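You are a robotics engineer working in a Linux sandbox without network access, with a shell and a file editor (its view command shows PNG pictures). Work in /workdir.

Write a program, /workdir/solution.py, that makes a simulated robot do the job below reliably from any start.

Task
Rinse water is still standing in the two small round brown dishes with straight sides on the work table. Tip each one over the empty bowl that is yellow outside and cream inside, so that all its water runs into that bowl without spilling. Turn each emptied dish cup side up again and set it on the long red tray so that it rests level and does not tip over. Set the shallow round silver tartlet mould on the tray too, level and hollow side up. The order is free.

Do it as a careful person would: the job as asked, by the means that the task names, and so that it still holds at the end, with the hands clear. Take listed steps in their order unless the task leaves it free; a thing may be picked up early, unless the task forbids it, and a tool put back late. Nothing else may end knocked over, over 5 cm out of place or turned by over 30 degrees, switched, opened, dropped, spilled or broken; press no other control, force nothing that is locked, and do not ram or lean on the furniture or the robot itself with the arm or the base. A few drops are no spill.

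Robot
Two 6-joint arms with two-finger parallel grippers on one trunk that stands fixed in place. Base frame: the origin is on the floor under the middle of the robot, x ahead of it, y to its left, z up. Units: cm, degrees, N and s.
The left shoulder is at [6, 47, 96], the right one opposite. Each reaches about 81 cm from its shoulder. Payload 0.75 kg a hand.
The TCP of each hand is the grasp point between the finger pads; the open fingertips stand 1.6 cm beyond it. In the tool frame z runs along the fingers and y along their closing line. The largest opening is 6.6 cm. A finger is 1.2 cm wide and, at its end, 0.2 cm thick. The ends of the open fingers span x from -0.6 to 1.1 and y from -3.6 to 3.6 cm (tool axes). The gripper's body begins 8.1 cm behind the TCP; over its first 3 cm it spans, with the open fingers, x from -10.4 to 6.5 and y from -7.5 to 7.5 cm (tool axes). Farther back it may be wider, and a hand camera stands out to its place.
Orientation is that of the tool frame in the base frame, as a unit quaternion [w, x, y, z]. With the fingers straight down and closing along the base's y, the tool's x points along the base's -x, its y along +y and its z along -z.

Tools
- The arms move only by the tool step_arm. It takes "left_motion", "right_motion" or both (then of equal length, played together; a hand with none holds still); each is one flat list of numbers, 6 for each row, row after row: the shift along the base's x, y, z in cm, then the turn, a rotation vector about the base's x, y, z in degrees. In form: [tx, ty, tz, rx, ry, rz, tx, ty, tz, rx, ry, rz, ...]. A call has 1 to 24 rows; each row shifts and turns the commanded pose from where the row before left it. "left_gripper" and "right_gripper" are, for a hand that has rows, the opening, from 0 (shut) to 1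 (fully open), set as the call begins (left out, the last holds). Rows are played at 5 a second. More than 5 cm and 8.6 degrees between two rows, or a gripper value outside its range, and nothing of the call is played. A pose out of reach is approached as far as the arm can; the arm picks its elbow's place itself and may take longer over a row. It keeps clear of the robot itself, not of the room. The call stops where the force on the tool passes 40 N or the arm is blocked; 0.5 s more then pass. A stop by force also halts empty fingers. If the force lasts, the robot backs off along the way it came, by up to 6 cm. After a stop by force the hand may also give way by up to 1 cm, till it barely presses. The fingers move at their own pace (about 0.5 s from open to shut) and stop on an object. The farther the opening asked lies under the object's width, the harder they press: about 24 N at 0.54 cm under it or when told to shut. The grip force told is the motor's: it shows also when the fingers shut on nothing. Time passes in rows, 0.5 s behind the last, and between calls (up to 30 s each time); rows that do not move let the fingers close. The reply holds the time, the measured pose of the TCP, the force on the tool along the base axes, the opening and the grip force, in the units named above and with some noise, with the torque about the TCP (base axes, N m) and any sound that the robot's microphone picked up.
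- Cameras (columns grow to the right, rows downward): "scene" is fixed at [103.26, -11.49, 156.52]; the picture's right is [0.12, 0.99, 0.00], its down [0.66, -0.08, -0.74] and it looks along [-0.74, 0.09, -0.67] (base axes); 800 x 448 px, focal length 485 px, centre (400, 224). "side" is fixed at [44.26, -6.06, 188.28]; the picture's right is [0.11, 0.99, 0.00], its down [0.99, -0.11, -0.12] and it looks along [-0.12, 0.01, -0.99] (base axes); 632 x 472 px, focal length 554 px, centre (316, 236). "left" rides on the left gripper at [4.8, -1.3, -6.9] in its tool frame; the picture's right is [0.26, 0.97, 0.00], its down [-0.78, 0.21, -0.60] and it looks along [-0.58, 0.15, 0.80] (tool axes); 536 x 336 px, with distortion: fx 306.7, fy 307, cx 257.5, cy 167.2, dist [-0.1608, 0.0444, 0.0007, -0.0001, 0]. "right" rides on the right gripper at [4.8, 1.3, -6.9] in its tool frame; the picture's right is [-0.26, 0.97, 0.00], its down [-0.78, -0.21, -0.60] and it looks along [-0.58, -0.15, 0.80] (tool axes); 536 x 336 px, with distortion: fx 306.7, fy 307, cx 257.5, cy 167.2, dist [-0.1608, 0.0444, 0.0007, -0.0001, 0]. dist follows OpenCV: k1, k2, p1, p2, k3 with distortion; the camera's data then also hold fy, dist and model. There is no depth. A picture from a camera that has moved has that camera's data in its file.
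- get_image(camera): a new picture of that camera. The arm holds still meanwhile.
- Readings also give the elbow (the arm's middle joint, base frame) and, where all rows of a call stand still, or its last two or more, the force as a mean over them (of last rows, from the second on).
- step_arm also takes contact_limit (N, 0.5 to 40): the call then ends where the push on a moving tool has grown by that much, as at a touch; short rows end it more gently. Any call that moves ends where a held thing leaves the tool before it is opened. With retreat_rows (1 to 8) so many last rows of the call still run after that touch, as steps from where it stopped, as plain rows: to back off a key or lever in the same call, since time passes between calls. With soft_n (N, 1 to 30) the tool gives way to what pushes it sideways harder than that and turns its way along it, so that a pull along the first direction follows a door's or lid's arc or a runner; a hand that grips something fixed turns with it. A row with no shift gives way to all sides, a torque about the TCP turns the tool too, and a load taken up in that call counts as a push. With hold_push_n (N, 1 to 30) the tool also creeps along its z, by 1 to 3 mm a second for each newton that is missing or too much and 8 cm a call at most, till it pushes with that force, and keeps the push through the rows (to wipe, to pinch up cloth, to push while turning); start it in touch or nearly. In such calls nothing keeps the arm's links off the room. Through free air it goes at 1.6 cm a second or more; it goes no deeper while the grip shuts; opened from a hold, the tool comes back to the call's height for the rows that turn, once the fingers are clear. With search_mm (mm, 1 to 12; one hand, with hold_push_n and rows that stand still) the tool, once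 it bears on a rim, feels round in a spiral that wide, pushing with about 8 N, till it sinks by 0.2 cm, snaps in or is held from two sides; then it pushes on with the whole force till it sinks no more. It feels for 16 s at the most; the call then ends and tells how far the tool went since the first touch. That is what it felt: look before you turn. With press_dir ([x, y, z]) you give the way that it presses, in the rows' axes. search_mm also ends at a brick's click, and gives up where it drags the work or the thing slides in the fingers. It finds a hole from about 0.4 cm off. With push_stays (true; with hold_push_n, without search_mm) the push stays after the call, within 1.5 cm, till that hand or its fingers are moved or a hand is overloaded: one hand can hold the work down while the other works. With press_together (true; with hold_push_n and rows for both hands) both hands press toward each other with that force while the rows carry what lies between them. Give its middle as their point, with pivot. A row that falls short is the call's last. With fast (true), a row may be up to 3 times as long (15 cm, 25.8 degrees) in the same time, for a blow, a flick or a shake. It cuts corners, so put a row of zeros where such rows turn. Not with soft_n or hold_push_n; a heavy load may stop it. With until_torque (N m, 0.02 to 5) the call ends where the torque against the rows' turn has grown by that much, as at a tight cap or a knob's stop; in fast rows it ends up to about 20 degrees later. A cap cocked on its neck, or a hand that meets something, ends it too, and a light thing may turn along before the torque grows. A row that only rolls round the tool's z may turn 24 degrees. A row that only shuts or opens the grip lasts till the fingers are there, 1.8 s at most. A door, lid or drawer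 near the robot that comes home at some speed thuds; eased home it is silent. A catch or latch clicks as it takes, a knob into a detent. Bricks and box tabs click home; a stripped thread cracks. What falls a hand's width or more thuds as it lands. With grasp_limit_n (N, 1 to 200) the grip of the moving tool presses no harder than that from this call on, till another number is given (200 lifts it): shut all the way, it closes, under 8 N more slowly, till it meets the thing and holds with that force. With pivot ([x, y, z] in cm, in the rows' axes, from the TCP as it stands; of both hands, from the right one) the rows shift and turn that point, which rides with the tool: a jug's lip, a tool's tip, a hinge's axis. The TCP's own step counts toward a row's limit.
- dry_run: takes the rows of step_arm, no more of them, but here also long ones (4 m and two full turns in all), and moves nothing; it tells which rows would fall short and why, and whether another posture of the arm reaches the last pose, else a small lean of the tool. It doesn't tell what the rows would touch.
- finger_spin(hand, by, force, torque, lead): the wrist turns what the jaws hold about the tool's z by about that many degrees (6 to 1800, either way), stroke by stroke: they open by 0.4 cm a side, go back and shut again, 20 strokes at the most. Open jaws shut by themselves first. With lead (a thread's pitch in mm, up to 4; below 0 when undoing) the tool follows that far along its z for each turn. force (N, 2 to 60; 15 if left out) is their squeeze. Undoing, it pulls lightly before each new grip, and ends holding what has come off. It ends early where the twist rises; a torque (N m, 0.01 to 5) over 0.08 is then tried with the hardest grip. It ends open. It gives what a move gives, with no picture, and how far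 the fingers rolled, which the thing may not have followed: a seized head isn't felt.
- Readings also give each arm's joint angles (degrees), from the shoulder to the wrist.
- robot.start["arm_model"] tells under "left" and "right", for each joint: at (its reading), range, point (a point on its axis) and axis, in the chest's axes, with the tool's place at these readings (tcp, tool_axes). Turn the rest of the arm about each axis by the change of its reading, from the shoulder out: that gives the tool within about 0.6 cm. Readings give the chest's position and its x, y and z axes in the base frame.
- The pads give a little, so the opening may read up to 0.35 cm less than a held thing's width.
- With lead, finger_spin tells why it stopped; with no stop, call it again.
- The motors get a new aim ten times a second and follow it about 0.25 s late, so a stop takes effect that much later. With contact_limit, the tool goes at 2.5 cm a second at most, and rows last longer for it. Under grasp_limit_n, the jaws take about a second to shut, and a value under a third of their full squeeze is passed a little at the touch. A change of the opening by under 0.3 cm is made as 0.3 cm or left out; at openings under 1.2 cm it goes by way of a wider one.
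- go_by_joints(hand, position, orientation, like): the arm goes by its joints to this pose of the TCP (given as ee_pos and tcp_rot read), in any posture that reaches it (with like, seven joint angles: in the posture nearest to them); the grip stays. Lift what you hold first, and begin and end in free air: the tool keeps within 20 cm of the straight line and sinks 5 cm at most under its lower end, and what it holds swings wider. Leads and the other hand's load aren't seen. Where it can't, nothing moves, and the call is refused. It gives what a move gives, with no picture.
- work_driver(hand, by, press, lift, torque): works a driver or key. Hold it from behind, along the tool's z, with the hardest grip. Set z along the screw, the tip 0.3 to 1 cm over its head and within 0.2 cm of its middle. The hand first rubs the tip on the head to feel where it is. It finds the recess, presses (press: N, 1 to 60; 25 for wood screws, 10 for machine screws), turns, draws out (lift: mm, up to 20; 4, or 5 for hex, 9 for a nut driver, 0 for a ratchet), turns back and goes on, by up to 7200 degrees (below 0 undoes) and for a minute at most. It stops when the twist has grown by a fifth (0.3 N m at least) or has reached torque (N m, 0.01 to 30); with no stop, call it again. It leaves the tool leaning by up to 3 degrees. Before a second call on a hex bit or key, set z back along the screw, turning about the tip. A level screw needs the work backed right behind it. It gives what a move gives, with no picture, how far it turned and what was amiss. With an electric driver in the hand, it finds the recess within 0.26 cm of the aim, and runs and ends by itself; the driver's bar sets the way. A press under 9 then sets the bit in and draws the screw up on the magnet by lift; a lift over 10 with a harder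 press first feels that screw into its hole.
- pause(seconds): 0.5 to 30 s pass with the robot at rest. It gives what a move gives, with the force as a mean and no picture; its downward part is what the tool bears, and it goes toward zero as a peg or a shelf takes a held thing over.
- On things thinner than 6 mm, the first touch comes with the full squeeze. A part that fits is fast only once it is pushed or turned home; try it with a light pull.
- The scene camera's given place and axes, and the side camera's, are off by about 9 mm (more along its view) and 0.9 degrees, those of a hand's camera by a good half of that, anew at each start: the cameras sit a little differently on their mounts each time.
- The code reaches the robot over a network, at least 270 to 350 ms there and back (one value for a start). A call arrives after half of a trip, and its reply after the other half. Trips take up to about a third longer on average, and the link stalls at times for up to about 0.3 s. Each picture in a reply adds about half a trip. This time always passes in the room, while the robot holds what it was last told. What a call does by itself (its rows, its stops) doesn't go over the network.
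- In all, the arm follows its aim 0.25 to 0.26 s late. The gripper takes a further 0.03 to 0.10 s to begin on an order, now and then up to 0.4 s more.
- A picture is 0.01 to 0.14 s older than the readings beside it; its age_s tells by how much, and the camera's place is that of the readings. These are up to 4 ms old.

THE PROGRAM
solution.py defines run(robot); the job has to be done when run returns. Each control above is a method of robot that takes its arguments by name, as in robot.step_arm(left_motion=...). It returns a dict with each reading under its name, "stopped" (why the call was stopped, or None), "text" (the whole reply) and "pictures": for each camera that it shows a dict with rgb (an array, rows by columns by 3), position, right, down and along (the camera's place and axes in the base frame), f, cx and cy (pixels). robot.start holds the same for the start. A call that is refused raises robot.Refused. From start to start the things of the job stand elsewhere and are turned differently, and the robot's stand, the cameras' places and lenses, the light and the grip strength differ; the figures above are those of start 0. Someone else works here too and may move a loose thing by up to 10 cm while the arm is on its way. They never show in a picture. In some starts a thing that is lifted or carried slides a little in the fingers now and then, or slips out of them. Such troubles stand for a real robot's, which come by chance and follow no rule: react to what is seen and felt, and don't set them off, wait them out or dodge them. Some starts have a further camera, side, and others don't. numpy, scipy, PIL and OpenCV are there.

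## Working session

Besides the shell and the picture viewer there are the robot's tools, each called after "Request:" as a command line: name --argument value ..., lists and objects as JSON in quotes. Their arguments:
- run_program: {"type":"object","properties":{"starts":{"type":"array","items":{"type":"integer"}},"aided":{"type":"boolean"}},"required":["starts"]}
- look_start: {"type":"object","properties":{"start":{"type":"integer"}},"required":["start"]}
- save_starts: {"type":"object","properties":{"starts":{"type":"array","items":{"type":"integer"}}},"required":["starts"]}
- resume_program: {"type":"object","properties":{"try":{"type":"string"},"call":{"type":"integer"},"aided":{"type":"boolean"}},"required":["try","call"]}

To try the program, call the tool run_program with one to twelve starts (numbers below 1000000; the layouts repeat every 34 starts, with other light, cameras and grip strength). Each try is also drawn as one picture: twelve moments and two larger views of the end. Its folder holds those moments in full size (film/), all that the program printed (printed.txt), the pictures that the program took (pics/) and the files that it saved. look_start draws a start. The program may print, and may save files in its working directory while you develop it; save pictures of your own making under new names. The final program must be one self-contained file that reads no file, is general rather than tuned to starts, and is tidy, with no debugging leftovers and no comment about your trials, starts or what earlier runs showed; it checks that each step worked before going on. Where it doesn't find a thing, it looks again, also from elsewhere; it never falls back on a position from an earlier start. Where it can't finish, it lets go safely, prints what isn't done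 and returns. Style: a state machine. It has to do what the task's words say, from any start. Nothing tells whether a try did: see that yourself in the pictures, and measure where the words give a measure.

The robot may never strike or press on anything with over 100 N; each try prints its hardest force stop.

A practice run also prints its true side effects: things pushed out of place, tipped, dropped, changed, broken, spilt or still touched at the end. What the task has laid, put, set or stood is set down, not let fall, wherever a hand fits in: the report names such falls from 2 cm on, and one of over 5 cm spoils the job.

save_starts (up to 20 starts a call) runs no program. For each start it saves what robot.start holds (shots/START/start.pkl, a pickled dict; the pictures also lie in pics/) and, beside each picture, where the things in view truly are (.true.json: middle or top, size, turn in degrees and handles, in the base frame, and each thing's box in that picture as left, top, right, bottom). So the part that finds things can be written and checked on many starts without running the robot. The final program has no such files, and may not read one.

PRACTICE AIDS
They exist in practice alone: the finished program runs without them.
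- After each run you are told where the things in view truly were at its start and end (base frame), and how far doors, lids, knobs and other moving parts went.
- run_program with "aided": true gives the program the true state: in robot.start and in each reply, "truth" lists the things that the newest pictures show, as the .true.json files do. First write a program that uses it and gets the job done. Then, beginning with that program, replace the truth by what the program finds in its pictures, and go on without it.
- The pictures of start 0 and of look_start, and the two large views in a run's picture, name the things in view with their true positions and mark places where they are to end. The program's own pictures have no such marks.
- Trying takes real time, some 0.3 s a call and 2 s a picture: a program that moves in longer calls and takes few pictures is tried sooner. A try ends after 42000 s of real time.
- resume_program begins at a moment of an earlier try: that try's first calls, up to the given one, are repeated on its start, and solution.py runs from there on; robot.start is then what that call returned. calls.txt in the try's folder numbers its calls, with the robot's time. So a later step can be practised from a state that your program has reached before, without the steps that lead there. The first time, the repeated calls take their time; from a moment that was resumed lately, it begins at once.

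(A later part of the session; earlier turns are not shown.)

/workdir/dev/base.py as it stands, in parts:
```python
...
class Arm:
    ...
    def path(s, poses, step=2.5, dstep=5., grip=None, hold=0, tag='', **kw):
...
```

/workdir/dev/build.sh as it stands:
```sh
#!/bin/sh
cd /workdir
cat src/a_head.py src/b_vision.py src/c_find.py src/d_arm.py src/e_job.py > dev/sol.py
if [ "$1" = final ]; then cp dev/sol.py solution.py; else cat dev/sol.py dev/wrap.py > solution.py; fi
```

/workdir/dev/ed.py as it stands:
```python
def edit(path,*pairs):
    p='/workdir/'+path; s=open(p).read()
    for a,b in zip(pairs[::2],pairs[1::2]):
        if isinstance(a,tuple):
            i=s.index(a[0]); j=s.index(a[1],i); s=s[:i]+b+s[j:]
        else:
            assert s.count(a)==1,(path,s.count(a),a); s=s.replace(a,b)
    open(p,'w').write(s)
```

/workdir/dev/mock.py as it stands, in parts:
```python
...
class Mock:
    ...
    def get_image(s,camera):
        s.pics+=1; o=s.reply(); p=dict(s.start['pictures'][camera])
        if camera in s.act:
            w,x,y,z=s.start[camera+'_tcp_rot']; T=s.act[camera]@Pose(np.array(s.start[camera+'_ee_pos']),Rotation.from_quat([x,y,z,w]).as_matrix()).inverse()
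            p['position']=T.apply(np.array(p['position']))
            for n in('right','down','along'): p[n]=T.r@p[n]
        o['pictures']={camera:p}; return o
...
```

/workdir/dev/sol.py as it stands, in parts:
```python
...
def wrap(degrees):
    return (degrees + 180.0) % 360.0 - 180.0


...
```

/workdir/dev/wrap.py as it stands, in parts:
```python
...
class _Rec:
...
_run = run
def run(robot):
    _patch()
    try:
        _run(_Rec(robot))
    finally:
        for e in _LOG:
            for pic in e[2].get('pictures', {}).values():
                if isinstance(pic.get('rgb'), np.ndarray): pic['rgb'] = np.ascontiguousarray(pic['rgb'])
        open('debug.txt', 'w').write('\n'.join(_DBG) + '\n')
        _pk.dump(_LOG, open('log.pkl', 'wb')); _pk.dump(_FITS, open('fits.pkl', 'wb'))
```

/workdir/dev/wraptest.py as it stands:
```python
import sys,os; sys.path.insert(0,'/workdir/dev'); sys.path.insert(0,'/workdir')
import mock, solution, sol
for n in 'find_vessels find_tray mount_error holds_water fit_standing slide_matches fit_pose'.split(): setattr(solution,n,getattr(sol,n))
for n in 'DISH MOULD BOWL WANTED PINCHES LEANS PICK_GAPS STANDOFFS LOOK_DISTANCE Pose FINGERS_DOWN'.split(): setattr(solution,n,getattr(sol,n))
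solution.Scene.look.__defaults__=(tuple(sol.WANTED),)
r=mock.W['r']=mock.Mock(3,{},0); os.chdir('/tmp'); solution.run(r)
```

```bash
cd /workdir && python - <<'EOF'
import sys; sys.path.insert(0,'dev')
from ed import edit
edit('dev/wrap.py',"        _run(_Rec(robot))\n","        rec = _Rec(robot); _run(rec); _S['state'] = 'end'\n        if 'side' in robot.start['pictures']: rec.get_image(camera='side')\n")
EOF
sh dev/build.sh; export OMP_NUM_THREADS=1 OPENBLAS_NUM_THREADS=1; python dev/wraptest.py | tail -3; (python dev/mock.py "{'slide':2,'move':1}" 'range(0,17)' > /tmp/t1.txt & python dev/mock.py "{'slip':1,'stop':1,'move':1,'slide':1}" 'range(17,34)' > /tmp/t2.txt; wait; cat /tmp/t1.txt /tmp/t2.txt | cut -c1-330); python dev/evalplan.py | tail -40
```

```text
[0s #-1] (side camera hidden)
[202s #121] Done: both dishes are emptied and on the tray with the mould.
0 OK t 210 calls 136 pics 59 least -0.5 cpu 1 ['MOVE bowl', 'SLIDE', 'SLIDE'] 
1 OK t 249 calls 159 pics 69 least -0.6 cpu 2 ['SLIDE', 'SLIDE', 'MOVE bowl'] over_bowl: the dish has slid to the fingertips
2 OK t 238 calls 158 pics 69 least -0.6 cpu 2 ['SLIDE', 'SLIDE'] lift: the dish has slid to the fingertips
3 OK t 207 calls 135 pics 59 least -0.5 cpu 1 ['MOVE dish', 'SLIDE', 'SLIDE'] 
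4 OK t 246 calls 162 pics 69 least -0.5 cpu 1 ['SLIDE', 'SLIDE'] lift: the dish has slid to the fingertips
5 OK t 253 calls 166 pics 70 least -0.5 cpu 2 ['MOVE dish', 'SLIDE', 'SLIDE'] toward_bowl: the dish has slid to the fingertips
6 OK t 190 calls 124 pics 55 least -0.6 cpu 1 ['SLIDE', 'SLIDE'] 
7 OK t 250 calls 163 pics 69 least -1.1 cpu 1 ['SLIDE', 'SLIDE'] lift: the dish has slid to the fingertips
8 OK t 201 calls 132 pics 60 least -2.0 cpu 1 ['SLIDE', 'SLIDE'] 
9 OK t 260 calls 171 pics 77 least -0.5 cpu 2 ['SLIDE', 'SLIDE', 'MOVE bowl'] pour: the dish has slid to the fingertips
10 OK t 263 calls 173 pics 74 least -0.5 cpu 2 ['SLIDE', 'SLIDE'] pour: the dish has slid to the fingertips
11 OK t 255 calls 166 pics 74 least -0.6 cpu 2 ['SLIDE', 'SLIDE', 'MOVE bowl'] over_bowl: the dish has slid to the fingertips
12 OK t 248 calls 161 pics 68 least -2.0 cpu 2 ['MOVE bowl', 'SLIDE', 'SLIDE'] lift: the dish has slid to the fingertips
13 OK t 255 calls 169 pics 73 least -1.8 cpu 2 ['MOVE mould', 'SLIDE', 'SLIDE'] lift: the dish has slid to the fingertips
14 OK t 244 calls 160 pics 70 least -0.5 cpu 2 ['SLIDE', 'MOVE dish', 'SLIDE'] toward_bowl: the dish has slid to the fingertips
15 OK t 252 calls 161 pics 68 least -0.6 cpu 2 ['SLIDE', 'SLIDE'] lift: the dish has slid to the fingertips
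16 OK t 257 calls 168 pics 71 least -0.5 cpu 2 ['SLIDE', 'SLIDE'] over_bowl: the dish has slid to the fingertips
17 OK t 261 calls 172 pics 71 least -0.5 cpu 1 ['STOPh', 'SLIP', 'MOVE dish', 'SLIDE'] place: force | recover: the held thing left the tool
18 OK t 254 calls 165 pics 70 least -0.6 cpu 2 ['STOP', 'SLIDE', 'MOVE dish'] sight_bowl: force | lift: the dish has slid to the fingertips
19 OK t 273 calls 176 pics 73 least -0.6 cpu 2 ['SLIDE', 'STOPh', 'SLIP'] over_bowl: force | grasp: the held thing left the tool
20 OK t 252 calls 166 pics 69 least -0.6 cpu 1 ['SLIP', 'SLIDE'] place: the held thing left the tool
21 OK t 282 calls 186 pics 80 least -0.6 cpu 2 ['MOVE mould', 'SLIDE', 'STOPh', 'SLIP'] lift: the dish has slid to the fingertips | lift: force | recover: the held thing left the tool
22 OK t 343 calls 229 pics 92 least -0.6 cpu 2 ['SLIP', 'SLIDE', 'STOPh'] place: the held thing left the tool | pour: the dish has slid to the fingertips | over_tray: force
23 FAIL t 333 calls 223 pics 109 least -1.9 cpu 1 ['SLIDE', 'SLIP', 'let dish fall 10.1', 'STOP', 'MOVE dish'] pour: the held thing left the tool | search: force | Not done: the dish was not found; a dish is not on the tray
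24 OK t 289 calls 184 pics 78 least -0.5 cpu 3 ['STOP', 'SLIDE', 'MOVE dish', 'SLIP', 'let dish fall 4.0'] approach: force | lift: the dish has slid to the fingertips | lift: the held thing left the tool
25 FAIL t 300 calls 207 pics 102 least -0.8 cpu 1 ['SLIDE', 'SLIP', 'let dish fall 8.4', 'STOP'] pour: the held thing left the tool | search: force | Not done: the dish was not found; a dish is not emptied
26 FAIL t 323 calls 217 pics 105 least -1.0 cpu 2 ['MOVE dish', 'SLIDE', 'SLIP', 'let dish fall 10.4'] pour: the held thing left the tool | Not done: the dish was not found; a dish is not emptied
27 OK t 264 calls 170 pics 72 least -0.6 cpu 2 ['SLIDE'] pour: the dish has slid to the fingertips
28 OK t 287 calls 184 pics 77 least -0.5 cpu 2 ['MOVE dish', 'STOPh', 'SLIP', 'SLIDE'] lift: force | recover: the held thing left the tool | over_bowl: the dish has slid to the fingertips
29 OK t 288 calls 187 pics 77 least -1.2 cpu 2 ['SLIP', 'let mould fall 3.8', 'MOVE bowl', 'SLIDE', 'STOP'] lift: the held thing left the tool | place: force
30 FAIL t 363 calls 245 pics 116 least -0.5 cpu 2 ['SLIDE', 'STOPh', 'SLIP', 'let dish fall 6.4'] lift: force | pour: the held thing left the tool | Not done: the dish was not found; a dish is not emptied
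31 FAIL t 338 calls 231 pics 114 least -0.6 cpu 2 ['MOVE dish', 'STOP', 'SLIDE', 'SLIP', 'let dish fall 9.4'] grasp: force | pour: the held thing left the tool | Not done: the dish was not found; a dish is not emptied
32 OK t 295 calls 190 pics 79 least -0.6 cpu 2 ['MOVE dish', 'SLIDE', 'SLIP'] over_bowl: the dish has slid to the fingertips | place: the held thing left the tool
33 OK t 239 calls 158 pics 69 least -0.6 cpu 2 ['SLIDE', 'SLIP', 'let dish fall 1.2', 'STOP', 'MOVE bowl'] over_bowl: the dish has slid to the fingertips | recover: the held thing left the tool
0 | l+1 0 pk 0.2@120 po 0.0@0 pl 0.1 (54,20) | l-1 22 pk 0.1@-130 po 0.1@-140 pl 0.4 (54,8) | r+1 22 pk 0.1@110 po 0.1@140 pl 0.5 (54,-9) 
1 | l+1 0 pk 0.2@140 po 0.0@0 pl 0.1 (54,15) | r+1 32 pk 0.2@150 po 0.0@150 pl 0.1 (54,-8) | r+1 22 pk 0.1@120 po 0.1@140 pl 0.7 (54,-19) 
2 | l+1 0 pk 0.3@120 po 0.0@0 pl 0.1 (54,15) | l-1 32 pk 0.1@-180 po 0.3@-150 pl 0.5 (54,3) | r+1 22 pk 0.2@170 po 0.0@150 pl 0.2 (54,-9) 
3 | l+1 0 pk 0.2@140 po 0.0@0 pl 0.1 (54,20) | l-1 32 pk 0.2@-180 po 0.3@-150 pl 0.2 (54,8) | r+1 22 pk 0.1@110 po 0.0@150 pl 0.5 (54,-9) 
4 | l+1 0 pk 0.2@140 po 0.0@0 pl 0.1 (59,20) | l-1 32 pk 0.1@-110 po 0.2@-140 pl 0.6 (59,8) | r+1 32 pk 0.2@90 po 0.0@150 pl 0.5 (59,-10) 
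5 | l+1 0 pk 0.2@140 po 0.0@0 pl 0.1 (54,20) | l-1 22 pk 0.1@-110 po 0.0@-150 pl 0.4 (54,8) | r+1 32 pk 0.2@100 po 0.0@150 pl 0.2 (54,-5) 
6 | l+1 0 pk 0.3@120 po 0.0@0 pl 0.1 (54,15) | r+1 22 pk 0.0@150 po 0.0@150 pl 0.2 (54,-10) | r+1 32 pk 0.3@170 po 0.0@160 pl 2.2 (52,0) 
7 | l+1 0 pk 0.1@150 po 0.0@0 pl 0.1 (59,15) | l-1 32 pk 0.1@-110 po 0.4@-140 pl 2.1 (58,4) | r+1 32 pk 0.2@80 po 0.0@150 pl 0.2 (59,-10) 
8 | l+1 0 pk 0.2@130 po 0.0@0 pl 0.1 (54,15) | l-1 32 pk 0.2@-180 po 0.1@-150 pl 0.5 (54,3) | r+1 22 pk 0.1@150 po 0.0@150 pl 0.2 (54,-9) 
9 | l+1 0 pk 0.1@140 po 0.0@0 pl 0.1 (54,15) | l-1 32 pk 0.2@-100 po 0.1@-150 pl 0.5 (54,3) | r+1 22 pk 0.1@110 po 0.0@150 pl 0.2 (54,-9) 
10 | l+1 0 pk 0.2@130 po 0.0@0 pl 0.1 (54,20) | l-1 32 pk 0.2@-110 po 0.0@-150 pl 0.2 (54,8) | r+1 22 pk 0.1@100 po 0.0@150 pl 0.5 (54,-9) 
11 | l+1 0 pk 0.1@150 po 0.0@0 pl 0.1 (54,15) | l-1 32 pk 0.1@-110 po 0.1@-150 pl 0.5 (54,3) | r+1 22 pk 0.1@90 po 0.0@150 pl 0.2 (54,-9) 
12 | l+1 0 pk 0.1@130 po 0.0@0 pl 0.1 (54,15) | l-1 32 pk 0.2@-110 po 0.0@-150 pl 0.5 (54,3) | r+1 22 pk 0.1@130 po 0.1@140 pl 0.2 (54,-9) 
13 | l-1 0 pk 0.2@-160 po 0.0@0 pl 0.1 (54,15) | l-1 32 pk 0.2@-110 po 0.0@-150 pl 0.5 (54,3) | r+1 22 pk 0.2@100 po 0.1@150 pl 0.2 (54,-9) 
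14 | l+1 0 pk 0.2@140 po 0.0@0 pl 0.1 (54,20) | l-1 22 pk 0.2@-100 po 0.1@-140 pl 0.4 (54,8) | r+1 22 pk 0.1@110 po 0.1@140 pl 0.5 (54,-9) 
15 | l-1 0 pk 0.1@-170 po 0.0@0 pl 0.1 (54,15) | r+1 32 pk 0.1@170 po 0.0@160 pl 0.1 (54,-8) | r+1 22 pk 0.1@150 po 0.0@150 pl 0.7 (54,-19) 
16 | l-1 0 pk 0.1@-160 po 0.0@0 pl 0.1 (54,15) | l-1 32 pk 0.2@-110 po 0.1@-150 pl 0.5 (54,3) | r+1 22 pk 0.2@110 po 0.0@150 pl 0.2 (54,-9) 
17 | l+1 0 pk 0.2@130 po 0.0@0 pl 0.1 (54,20) | l-1 22 pk 0.1@-130 po 0.1@-140 pl 0.4 (54,8) | r+1 22 pk 0.2@100 po 0.1@140 pl 0.5 (54,-9) 
18 | l+1 0 pk 0.2@140 po 0.0@0 pl 0.1 (54,15) | r+1 32 pk 0.4@170 po 0.0@160 pl 0.1 (54,-8) | r+1 22 pk 0.1@100 po 0.0@150 pl 0.7 (54,-19) 
19 | l-1 0 pk 0.2@-170 po 0.0@0 pl 0.1 (54,15) | r+1 32 pk 1.7@-180 po 0.0@150 pl 0.2 (54,-8) | r+1 22 pk 0.2@160 po 0.0@150 pl 0.7 (54,-19) 
20 | l-1 0 pk 0.1@-180 po 0.0@0 pl 0.1 (54,15) | l-1 32 pk 0.2@-110 po 0.0@-150 pl 0.5 (54,3) | r+1 22 pk 0.1@120 po 0.1@150 pl 0.2 (54,-9) 
21 | l+1 0 pk 0.1@140 po 0.0@0 pl 0.1 (54,15) | r+1 32 pk 0.4@170 po 0.0@160 pl 0.1 (54,-8) | r+1 22 pk 0.2@90 po 0.0@150 pl 0.7 (54,-19) 
22 | l+1 0 pk 0.1@140 po 0.0@0 pl 0.1 (54,15) | r+1 32 pk 0.6@-180 po 0.0@160 pl 0.1 (54,-8) | r+1 22 pk 0.1@110 po 0.0@150 pl 0.7 (54,-19) 
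23 | l+1 0 pk 0.2@130 po 0.0@0 pl 0.1 (54,15) | l-1 32 pk 0.2@-110 po 0.1@-150 pl 0.5 (54,3) | r+1 22 pk 0.1@100 po 0.0@150 pl 0.2 (54,-9) 
24 | l+1 0 pk 0.2@130 po 0.0@0 pl 0.1 (54,15) | r+1 32 pk 0.0@150 po 0.0@160 pl 0.1 (54,-8) | r+1 22 pk 0.1@140 po 0.0@150 pl 0.7 (54,-19) 
25 | l+1 0 pk 0.2@130 po 0.0@0 pl 0.1 (54,15) | l-1 32 pk 0.2@-110 po 0.1@-140 pl 0.5 (54,3) | r+1 22 pk 0.1@100 po 0.0@150 pl 0.2 (54,-9) 
26 | l+1 0 pk 0.2@120 po 0.0@0 pl 0.1 (54,15) | l-1 32 pk 0.2@-110 po 0.1@-150 pl 0.5 (54,3) | r+1 22 pk 0.2@100 po 0.0@150 pl 0.2 (54,-9) 
27 | l+1 0 pk 0.2@130 po 0.0@0 pl 0.1 (54,15) | r+1 32 pk 0.2@170 po 0.0@160 pl 0.1 (54,-8) | r+1 22 pk 0.1@150 po 0.0@150 pl 0.7 (54,-19) 
28 | l+1 0 pk 0.1@140 po 0.0@0 pl 0.1 (54,15) | r+1 32 pk 0.2@150 po 0.0@160 pl 0.1 (54,-8) | r+1 22 pk 0.2@110 po 0.0@150 pl 0.7 (54,-19) 
29 | l-1 0 pk 0.1@-170 po 0.0@0 pl 0.1 (54,15) | l-1 32 pk 0.2@-110 po 0.0@-150 pl 0.5 (54,3) | r+1 22 pk 0.1@100 po 0.0@150 pl 0.2 (54,-9) 
30 | l+1 0 pk 0.2@150 po 0.0@0 pl 0.1 (54,20) | l-1 22 pk 0.1@-110 po 0.1@-140 pl 0.4 (54,8) | r+1 22 pk 0.1@100 po 0.1@140 pl 0.5 (54,-9) 
31 | l+1 0 pk 0.1@150 po 0.0@0 pl 0.1 (59,20) | l-1 32 pk 0.1@-110 po 0.1@-140 pl 0.6 (59,8) | r+1 32 pk 0.2@90 po 0.1@140 pl 0.5 (59,-10) 
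32 | l+1 0 pk 0.3@120 po 0.0@0 pl 0.1 (54,15) | l-1 32 pk 0.1@-180 po 0.1@-150 pl 0.5 (54,3) | r+1 22 pk 0.1@120 po 0.0@150 pl 0.2 (54,-9) 
33 | l+1 0 pk 0.2@120 po 0.0@0 pl 0.1 (59,20) | l-1 32 pk 0.1@-110 po 0.1@-140 pl 0.6 (59,8) | r+1 32 pk 0.1@170 po 0.1@140 pl 0.5 (59,-10) 
0.41765642166137695
```

```bash
cd /workdir && ls && wc -l src/*.py solution.py && cat src/a_head.py src/d_arm.py
```

```text
dev
pics
runs
shots
solution.py
src
src_v1
src_v2
src_v3
start0
view
   172 src/a_head.py
   232 src/b_vision.py
   118 src/c_find.py
   282 src/d_arm.py
   486 src/e_job.py
  1386 solution.py
  2676 total
"""Empty two dishes into a bowl and set them, with a tartlet mould, on a tray.

The fixed cameras find the things, a hand camera measures each one from close by,
and the hand pinches it at its rim. Lengths are in cm and angles in degrees.
"""
from dataclasses import dataclass, field
from functools import cached_property
from itertools import product

import cv2
import numpy as np
from scipy.ndimage import map_coordinates, maximum_filter
from scipy.spatial.transform import Rotation, Slerp

UP = np.array([0.0, 0.0, 1.0])
FLAT = np.array([1.0, 1.0, 0.0])
TABLE_Z = 80.0
WORK_AREA = ((22.0, 80.0), (-72.0, 72.0))


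@dataclass(frozen=True)
class Shape:
    """A round vessel: outer and inner radius of its rim, radius of its foot, height, and the edge match it needs."""
    name: str
    rim: float
    mouth: float
    foot: float
    height: float
    least_match: float


DISH = Shape("dish", 4.07, 3.74, 3.7, 4.2, 1.15)
MOULD = Shape("mould", 4.55, 4.45, 3.35, 1.9, 1.25)
BOWL = Shape("bowl", 7.0, 6.6, 3.5, 6.1, 1.3)
TRAY_HALF = np.array([25.0, 9.5])
TRAY_RIM = 2.8
TRAY_FLOOR = 0.4

FINGER_OUTLINE = np.array([[1.26, 1.5, -1.0], [0.83, 0.05, 1.6], [-0.14, 0.0, 1.38], [-0.87, 0.1, -1.0]])
PAD = np.array([0.35, 0.0, 0.3])
TIP_Z = 1.6
FULL_GAP = 6.6
ROWS_PER_SECOND = 5
ROWS_PER_CALL = 24
HOME_JOINTS = [-45.0, -20.0, 0.0, 108.0, 0.0, 92.0, 0.0]

WANTED = {BOWL: 1, DISH: 2, MOULD: 1}
PINCHES = {DISH: (4.0, 3.78, 1.45), MOULD: (25.0, 4.65, -0.55)}  # the wall's flare, the pads' radius and depth
LEANS = {DISH: (22.0, 32.0), MOULD: (0.0,)}
PICK_GAPS = {DISH: 4.4, MOULD: 2.0}
STANDOFFS = {DISH: 4.2, MOULD: 1.8}
LOOK_DISTANCE = {DISH: 19.0, MOULD: 21.0, BOWL: 27.0}
SLIDES = np.arange(0.0, 3.1, 0.6)
CARRY_HEIGHT = 2.3
SAG = ((35.0, 50.0, 58.0, 70.0), (1.3, 1.9, 3.0, 3.3))  # reaches, and how far the tool may hang below its aim at each
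MARGIN = 1.8
LEVEL = 12.0
FULL_TILT = 110.0
POUR_TILTS = (0.0, 24.0, 45.0, 70.0, 90.0, FULL_TILT)
LIP_HEIGHTS = (6.2, 3.7, 2.1, 1.9, 2.8, 4.2)  # over the bowl's rim, at each of these tilts
LIP_AHEAD = 2.0  # of the bowl's middle, since water also runs back along the outer wall
YAWS = np.arange(-180.0, 180.0, 10.0)
IMPOSSIBLE = 100.0


# ---------------------------------------------------------------- geometry

def unit(v):
    return v / np.maximum(np.linalg.norm(v, axis=-1, keepdims=True), 1e-9)


def heading(degrees):
    a = np.radians(degrees)
    return np.stack([np.cos(a), np.sin(a), np.zeros_like(a)], -1)


def bearing(v):
    return np.degrees(np.arctan2(v[..., 1], v[..., 0]))


def wrap(degrees):
    return (degrees + 180.0) % 360.0 - 180.0


def flat_distance(a, b):
    return np.linalg.norm((a - b)[..., :2], axis=-1)


def turn(rotation_vector):
    flat = Rotation.from_rotvec(np.reshape(rotation_vector, (-1, 3)), degrees=True).as_matrix()
    return flat.reshape(np.shape(rotation_vector) + (3,))


def turn_vector(matrix):
    return Rotation.from_matrix(matrix).as_rotvec(degrees=True)


def angle_between(a, b):
    return np.degrees(np.arccos(np.clip(np.sum(unit(a) * unit(b), -1), -1.0, 1.0)))


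def shortest_turn(a, b):
    """The rotation that takes direction a to direction b."""
    return turn(unit(np.cross(a, b)) * angle_between(a, b))


def circle(count):
    return heading(np.arange(count) * 360.0 / count)


def maximise(score, guess, spread, rounds, samples=240):
    """Cross-entropy search; score rates a whole batch of parameter rows at once."""
    rng = np.random.default_rng(0)
    guess, spread = np.array(guess, float), np.array(spread, float)
    for _ in range(rounds):
        batch = guess + spread * rng.normal(size=(samples, len(guess)))
        batch[0] = guess
        elite = batch[np.argsort(-score(batch))[:samples // 12]]
        guess, spread = elite.mean(0), 0.3 * spread + 0.7 * elite.std(0)
    return guess


@dataclass(frozen=True)
class Pose:
    """A position and a rotation matrix, or arrays of them."""
    p: np.ndarray
    r: np.ndarray = field(default_factory=lambda: np.eye(3))

    def __matmul__(self, other):
        return Pose(self.p + (self.r @ other.p[..., None])[..., 0], self.r @ other.r)

    def __getitem__(self, index):
        return Pose(self.p[index], np.broadcast_to(self.r, self.p.shape + (3,))[index])

    def inverse(self):
        return Pose(-self.r.T @ self.p, self.r.T)

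    def apply(self, points):
        return points @ self.r.T + self.p

    def shifted(self, step):
        return Pose(self.p + step, self.r)

    @property
    def axis(self):
        return self.r[..., 2]

    @property
    def tilt(self):
        return float(angle_between(self.axis, UP))


FINGERS_DOWN = Pose(np.zeros(3), np.diag([-1.0, 1.0, -1.0]))


def upright(point, yaw):
    """Level poses at these points, with their x axes on these bearings."""
    yaw = np.asarray(yaw, float)
    return Pose(point + 0 * heading(yaw), turn(yaw[..., None] * UP))


def stack(poses):
    return Pose(np.array([pose.p for pose in poses]), np.array([pose.r for pose in poses]))


def between(a, b, count):
    """Evenly spaced poses from just after a up to b."""
    shares = np.arange(1, count + 1) / count
    turns = turn(shares[:, None] * turn_vector(b.r @ a.r.T))
    return [Pose(a.p + s * (b.p - a.p), t @ a.r) for s, t in zip(shares, turns)]


# ---------------------------------------------------------------- the arms

class Halted(Exception):
    """A move was stopped, or a step did not have the result it should."""


class Dropped(Halted):
    """The thing is not, or no longer, in the fingers."""


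def burden(value, easy, limit):
    """A cost that begins at the easy value and becomes prohibitive at the limit."""
    share = np.maximum((value - easy) / (limit - easy), 0.0)
    return share ** 2 + IMPOSSIBLE * (share > 1)


class Arm:
    """One arm: its readings, its last command, and what is known of its errors."""

    def __init__(self, robot, side):
        self.robot, self.side = robot, side
        model = robot.start["arm_model"][side]
        shoulder, elbow, wrist = (np.array(model["point"][i]) for i in (1, 3, 5))
        self.shoulder = robot.start["chest position"] + shoulder @ np.array(robot.start["chest axes"])
        self.upper, self.fore = np.linalg.norm(elbow - shoulder), np.linalg.norm(wrist - elbow)
        self.hand = np.linalg.norm(model["tcp"] - wrist)
        self.skew = np.eye(3)
        self.mount, self.mount_match = np.zeros(3), 0.0
        self.read(robot.start)
        self.command = self.reading
        picture = robot.start["pictures"][side]
        self.lens = self.reading.inverse().apply(np.array(picture["position"]))
        self.gaze = unit(np.array(picture["along"]) - 0.17 * np.array(picture["down"])) @ self.reading.r

    def read(self, reply):
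        w, x, y, z = reply[f"{self.side}_tcp_rot"]
        self.reading = Pose(np.array(reply[f"{self.side}_ee_pos"], float), Rotation.from_quat([x, y, z, w]).as_matrix())
        self.gap = reply[f"{self.side}_finger_gap"]
        self.force = np.array(reply[f"{self.side}_wrist_force"], float)

    @property
    def tool(self):
        """Where the tool is believed to be: the reading, less the lean that the hand camera has shown."""
        return Pose(self.reading.p, self.reading.r @ self.skew)

    @property
    def aim(self):
        return Pose(self.command.p, self.command.r @ self.skew)

    @property
    def home(self):
        """A pose beside the table's work area, out of the cameras' and the other arm's way."""
        yaw = 45.0 * np.sign(self.shoulder[1])
        return upright(self.shoulder + 25 * heading(yaw) + 12 * UP, yaw) @ FINGERS_DOWN

    @property
    def parked(self):
        return np.linalg.norm(self.tool.p - self.home.p) < 5.0

    def sag(self, points):
        return np.interp(flat_distance(points, self.shoulder), *SAG)

    def learn_lean(self, pose):
        """Take most of a level vessel's seeming lean for the hand's own; returns the vessel's pose seen anew."""
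        before = self.tool
        self.skew = self.reading.r.T @ turn(0.65 * turn_vector(shortest_turn(pose.axis, UP))) @ before.r
        return self.tool @ before.inverse() @ pose

    def strain(self, poses):
        """How near tool poses bring the arm to its reach, its joint stops and a straight wrist."""
        z = poses.axis
        span = poses.p - self.hand * z - self.shoulder
        length, out = np.linalg.norm(span, axis=-1), unit(span * FLAT)
        upper, fore = self.upper, self.fore
        slope = angle_between(span, UP)
        at_shoulder, at_wrist = (np.degrees(np.arccos(np.clip((a * a + length ** 2 - b * b) / (2 * a * length), -1, 1)))
                                 for a, b in ((upper, fore), (fore, upper)))
        pitch = np.radians(slope + at_wrist)[..., None]
        forearm = np.sin(pitch) * out + np.cos(pitch) * UP
        hinge = unit(np.cross(forearm, z))
        bend = angle_between(forearm, z)
        return (2 * burden(length, upper + fore - 7.5, upper + fore - 1.2) + burden(flat_distance(span, 0 * UP), 21.0, 15.0)
                + 2 * burden(slope - at_shoulder, 62.0, 79.0) + burden(bend, 28.0, 14.0) + burden(bend, 110.0, 122.0)
                + burden(angle_between(hinge, np.cross(UP, out)), 100.0, 160.0)
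                + burden(angle_between(hinge, poses.r[..., 1]), 100.0, 160.0) + burden(abs(bearing(out)), 90.0, 120.0))

    def follow(self, waypoints, speed=16.0, turn_speed=36.0, gap=None, rest=0):
        """Take the tool through the waypoints at an even pace, then hold still for some rows."""
        poses = [self.command]
        if waypoints:
            path = stack([self.command] + [Pose(w.p, w.r @ self.skew.T) for w in waypoints])
            turns = Rotation.from_matrix(path.r)
            seconds = np.maximum(np.linalg.norm(np.diff(path.p, axis=0), axis=1) / speed,
                                 np.degrees((turns[1:] * turns[:-1].inv()).magnitude()) / turn_speed)
            times = np.r_[0.0, np.cumsum(seconds + 1e-6)]
            ticks = np.linspace(0.0, times[-1], int(np.ceil(times[-1] * ROWS_PER_SECOND)) + 1)[1:]
            points = np.transpose([np.interp(ticks, times, column) for column in path.p.T])
            poses += map(Pose, points, Slerp(times, turns)(ticks).as_matrix())
        poses += [poses[-1]] * rest
        for first in range(0, len(poses) - 1, ROWS_PER_CALL):
            self.play(poses[first:first + ROWS_PER_CALL + 1], gap)

    def play(self, poses, gap):
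        rows = [np.r_[b.p - a.p, turn_vector(b.r @ a.r.T)] for a, b in zip(poses, poses[1:])]
        order = {f"{self.side}_motion": np.ravel(rows).tolist()}
        if gap is not None:
            order[f"{self.side}_gripper"] = gap / FULL_GAP
        reply = self.robot.step_arm(**order)
        self.read(reply)
        self.command = poses[-1]
        if reply["stopped"] or "out of reach" in reply["text"] or np.linalg.norm(self.reading.p - poses[-1].p) > 5.0:
            self.command = self.reading
            reason = reply["stopped"] or f"the {self.side} arm fell short of its aim"
            raise (Dropped if "left the tool" in reason else Halted)(reason)

    def go_home_by_joints(self):
        x, y, z, w = Rotation.from_matrix(self.home.r).as_quat().tolist()
        self.read(self.robot.go_by_joints(hand=self.side, position=self.home.p.tolist(), orientation=[w, x, y, z],
                                          like=HOME_JOINTS))
        self.command = self.reading

    def nudge(self, step, speed=4.0, gap=None):
        self.follow([self.aim.shifted(step)], speed, gap=gap, rest=2)

    def feel_down(self, deepest):
        """Sink in small steps till the tool bears on something; returns whether that happened above deepest."""
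        heights, pushes = [self.tool.p[2]], [self.force[2]]
        while pushes[-1] < 12.0:
            if len(heights) > 2 and heights[-3] - heights[-1] < 0.22 and pushes[-1] > max(pushes[-3] + 3.0, 8.0):
                break
            if heights[-1] < deepest or len(heights) > 30:
                return False
            self.nudge(-0.3 * UP)
            heights.append(self.tool.p[2])
            pushes.append(self.force[2])
        return True

    def set_gap(self, gap):
        self.follow([], gap=gap, rest=5)

    def look(self):
        """A picture from the hand camera, with the camera's place corrected and the fingers masked."""
        picture = self.robot.get_image(camera=self.side)["pictures"][self.side]
        if self.gap > FULL_GAP - 0.2 and self.mount_match < 0.6:
            error, match = mount_error(View(picture), self.reading, self.gap)
            if match > max(self.mount_match, 0.4):
                self.mount, self.mount_match = error, match
        view = View(picture, self.reading.r @ self.mount)
        correction = self.tool @ self.reading.inverse()
        view.origin, view.axes = correction.apply(view.origin), view.axes @ correction.r.T
        view.mask_fingers(self.tool, self.gap)
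        return view

    def viewpoint(self, rotation, point, distance):
        """The tool pose with this rotation from which the point shows between the open fingers."""
        return Pose(point - rotation @ (self.lens + distance * self.gaze), rotation)


# ---------------------------------------------------------------- planning

def hand_points(gap):
    """Points on the outside of the fingers, the rail, the camera brackets and the wrist (tool frame)."""
    fingers = [(x, side * (gap / 2 + thick), z) for x in (-0.7, 1.2) for side in (-1, 1)
               for thick, z in ((0.1, TIP_Z), (1.5, -1.0), (3.0, -3.5))]
    body = [*product((-3, 3), (-7.5, -3.5, 0, 3.5, 7.5), (-8.1, -11.1)), *product((-10.4, -6.5), (-3, 3), (-8.1, -12)),
            *product((6.5,), (-3, 3), (-5.6, -9)), *product((-4.5, 4.5), (-4.5, 4.5), (-16, -22))]
    return np.array(fingers + body, float)


def hull_points(shape):
    return np.vstack([shape.rim * circle(12), shape.foot * circle(12) - shape.height * UP, [-shape.height * UP]])


def beyond_tray(tray, points):
    """How far points lie outside the tray's rim, seen from above (negative inside it)."""
    return (abs(tray.inverse().apply(points)[..., :2]) - TRAY_HALF).max(-1)


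def clearance(poses, points, things, tray):
    """The least distance from points that ride with the poses to the things and the tray's rim."""
    placed = np.einsum("...ij,kj->...ki", poses.r, points) + poses.p[..., None, :]
    gaps = np.full(placed.shape[:-1], 10.0)
    if tray is not None:
        gaps = np.maximum(abs(beyond_tray(tray, placed) + 0.6) - 0.6, placed[..., 2] - TABLE_Z - TRAY_RIM)
    for thing in things:
        aside = flat_distance(placed, thing.centre) - thing.shape.rim
        gaps = np.minimum(gaps, np.maximum(aside, placed[..., 2] - thing.centre[2]))
    return gaps.min(-1)


def rim_grip(shape, side, lean):
    """The tool's pose, in a vessel's frame, that pinches its wall on the +x side.

    The fingers follow the wall's flare and lean along it; side tells which finger is outside.
    """
    flare, radius, depth = PINCHES[shape]
    rotation = turn([0.0, flare, 0.0]) @ turn(-90.0 * side * UP) @ FINGERS_DOWN.r @ turn([0.0, -lean, 0.0])
    return Pose(np.array([radius, 0.0, -depth]) - rotation @ PAD, rotation)


class Planner:
    """Rates the ways in which one arm can take, tip and set down one thing among the others."""

    def __init__(self, arm, thing, scene):
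        self.arm, self.thing, self.scene = arm, thing, scene
        self.others = [t for t in scene.things if t is not thing]

    def effort(self, tools, gap, others=None):
        room = clearance(tools, hand_points(gap), self.others if others is None else others, self.scene.tray)
        return self.arm.strain(tools) + np.minimum(burden(room, 2.2, 0.0), 10 - 5 * np.minimum(room, 0))

    def overhang(self, tools):
        """A mild cost for a wrist that leans away from its shoulder, toward the rest of the table."""
        return (angle_between(tools.axis * FLAT, (tools.p - self.arm.shoulder) * FLAT) / 90.0) ** 2

    def pouring(self, yaw, tilt, rising=False):
        """A dish's pose when it is tipped away from the fingers, low over the bowl. A rising arm hangs below its aim."""
        bowl = self.scene.bowl.centre
        spare = self.arm.sag(bowl) * (1.0 if rising else max(1.0 - tilt / POUR_TILTS[1], 0.0))
        lip = upright(bowl + (np.interp(tilt, POUR_TILTS, LIP_HEIGHTS) + spare) * UP, yaw)
        return lip @ Pose(np.array([-LIP_AHEAD, 0.0, 0.0]), turn([0.0, -tilt, 0.0])) @ Pose(np.array([DISH.rim, 0.0, 0.0]))

    def pick(self, grip):
        """The cost and the bearing of the best place on the rim to take the thing by."""
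        tools = upright(self.thing.centre, YAWS) @ grip
        gap = PICK_GAPS[self.thing.shape]
        sight = self.arm.viewpoint(tools.r, self.thing.centre, LOOK_DISTANCE[self.thing.shape])
        cost = (self.effort(tools, gap) + self.effort(tools.shifted(-4.0 * tools.axis), gap)
                + self.effort(sight, FULL_GAP) + self.overhang(tools))
        return cost.min(), YAWS[cost.argmin()]

    def pour(self, grip):
        """The cost and the bearing of the best way to tip the dish over the bowl."""
        others = [t for t in self.others if t.shape is not BOWL]
        path = [self.pouring(YAWS, tilt) @ grip for tilt in np.linspace(0.0, FULL_TILT, 8)]
        cost = np.max([self.effort(tools, 0.7, others) for tools in path], 0) + self.overhang(path[0])
        cost += burden(np.min([tools.p[:, 0] - self.arm.hand * tools.axis[:, 0] for tools in path], 0), 24.0, 0.0) * 4
        return cost.min(), YAWS[cost.argmin()]

    def place(self, grip):
        """The cost and the pose of the best free place on the tray."""
        shape, tray = self.thing.shape, self.scene.tray
        end = TRAY_HALF[0] - shape.rim - 3.0
        spots = np.array([(u, v, TRAY_FLOOR + shape.height) for u in np.linspace(-end, end, 36) for v in (-1.5, 0, 1.5)])
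        liked = np.sign(tray.inverse().apply(self.arm.shoulder)[0]) * (end if shape is MOULD else 7.0)
        cost = 0.06 * abs(spots[:, 0] - liked) + 0.25 * abs(spots[:, 1])
        spots = tray.apply(spots)
        for other in self.others:
            cost += burden(flat_distance(spots, other.centre) - shape.rim - other.shape.rim, 3.5, 1.5)
        poses = upright(spots[:, None], YAWS)
        tools = poses @ grip
        sights = self.arm.viewpoint(tools.r, poses.p, LOOK_DISTANCE[shape])
        cost = (cost[:, None] + self.effort(tools, PICK_GAPS[shape]) + self.overhang(tools)
                + np.maximum(self.arm.strain(tools.shifted(5 * UP)), self.arm.strain(sights)))
        return cost.min(), poses[np.unravel_index(cost.argmin(), cost.shape)]

    def route(self, goal, grip=None):
        """Waypoints to a tool pose. A held thing stays as low as the things on the way allow."""
        start = self.arm.aim
        points = hand_points(self.arm.gap)
        halfway = between(start, goal, 2)[0]
        paths = [stack([start, *between(start, middle, 18), *between(middle, goal, 18)])
                 for middle in (halfway, Pose(halfway.p, turn(180.0 * UP) @ halfway.r))]
        ground, sag = paths[0].p * FLAT, self.arm.sag(paths[0].p)
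        if grip is None:
            floor = np.maximum(paths[0].p[:, 2], TABLE_Z + 12.0)
        else:
            points = np.vstack([points, grip.inverse().apply(hull_points(self.thing.shape))])
            floor = TABLE_Z + self.thing.shape.height + CARRY_HEIGHT + grip.p[2] + sag
        apart = flat_distance(ground[:, None], ground)
        levels = floor[:, None] + np.arange(0.0, 18.0, 0.5)
        routes = []
        for path in paths:
            trials = Pose(ground[:, None] + (levels - sag[:, None])[..., None] * UP, path.r[:, None])
            blocked = clearance(trials, points, self.others, self.scene.tray) < MARGIN
            needed = np.max(np.where(blocked, levels + 0.5, floor[:, None]), 1)
            needed[[0, -1]] = np.maximum(needed[[0, -1]], path.p[[0, -1], 2])
            routes.append(Pose(ground + np.max(needed - 1.3 * apart, 1)[:, None] * UP, path.r))
        direct, detour = (self.arm.strain(route)[2:].max() for route in routes)
        return [*routes[int(direct > detour + 10.0)], goal]
```

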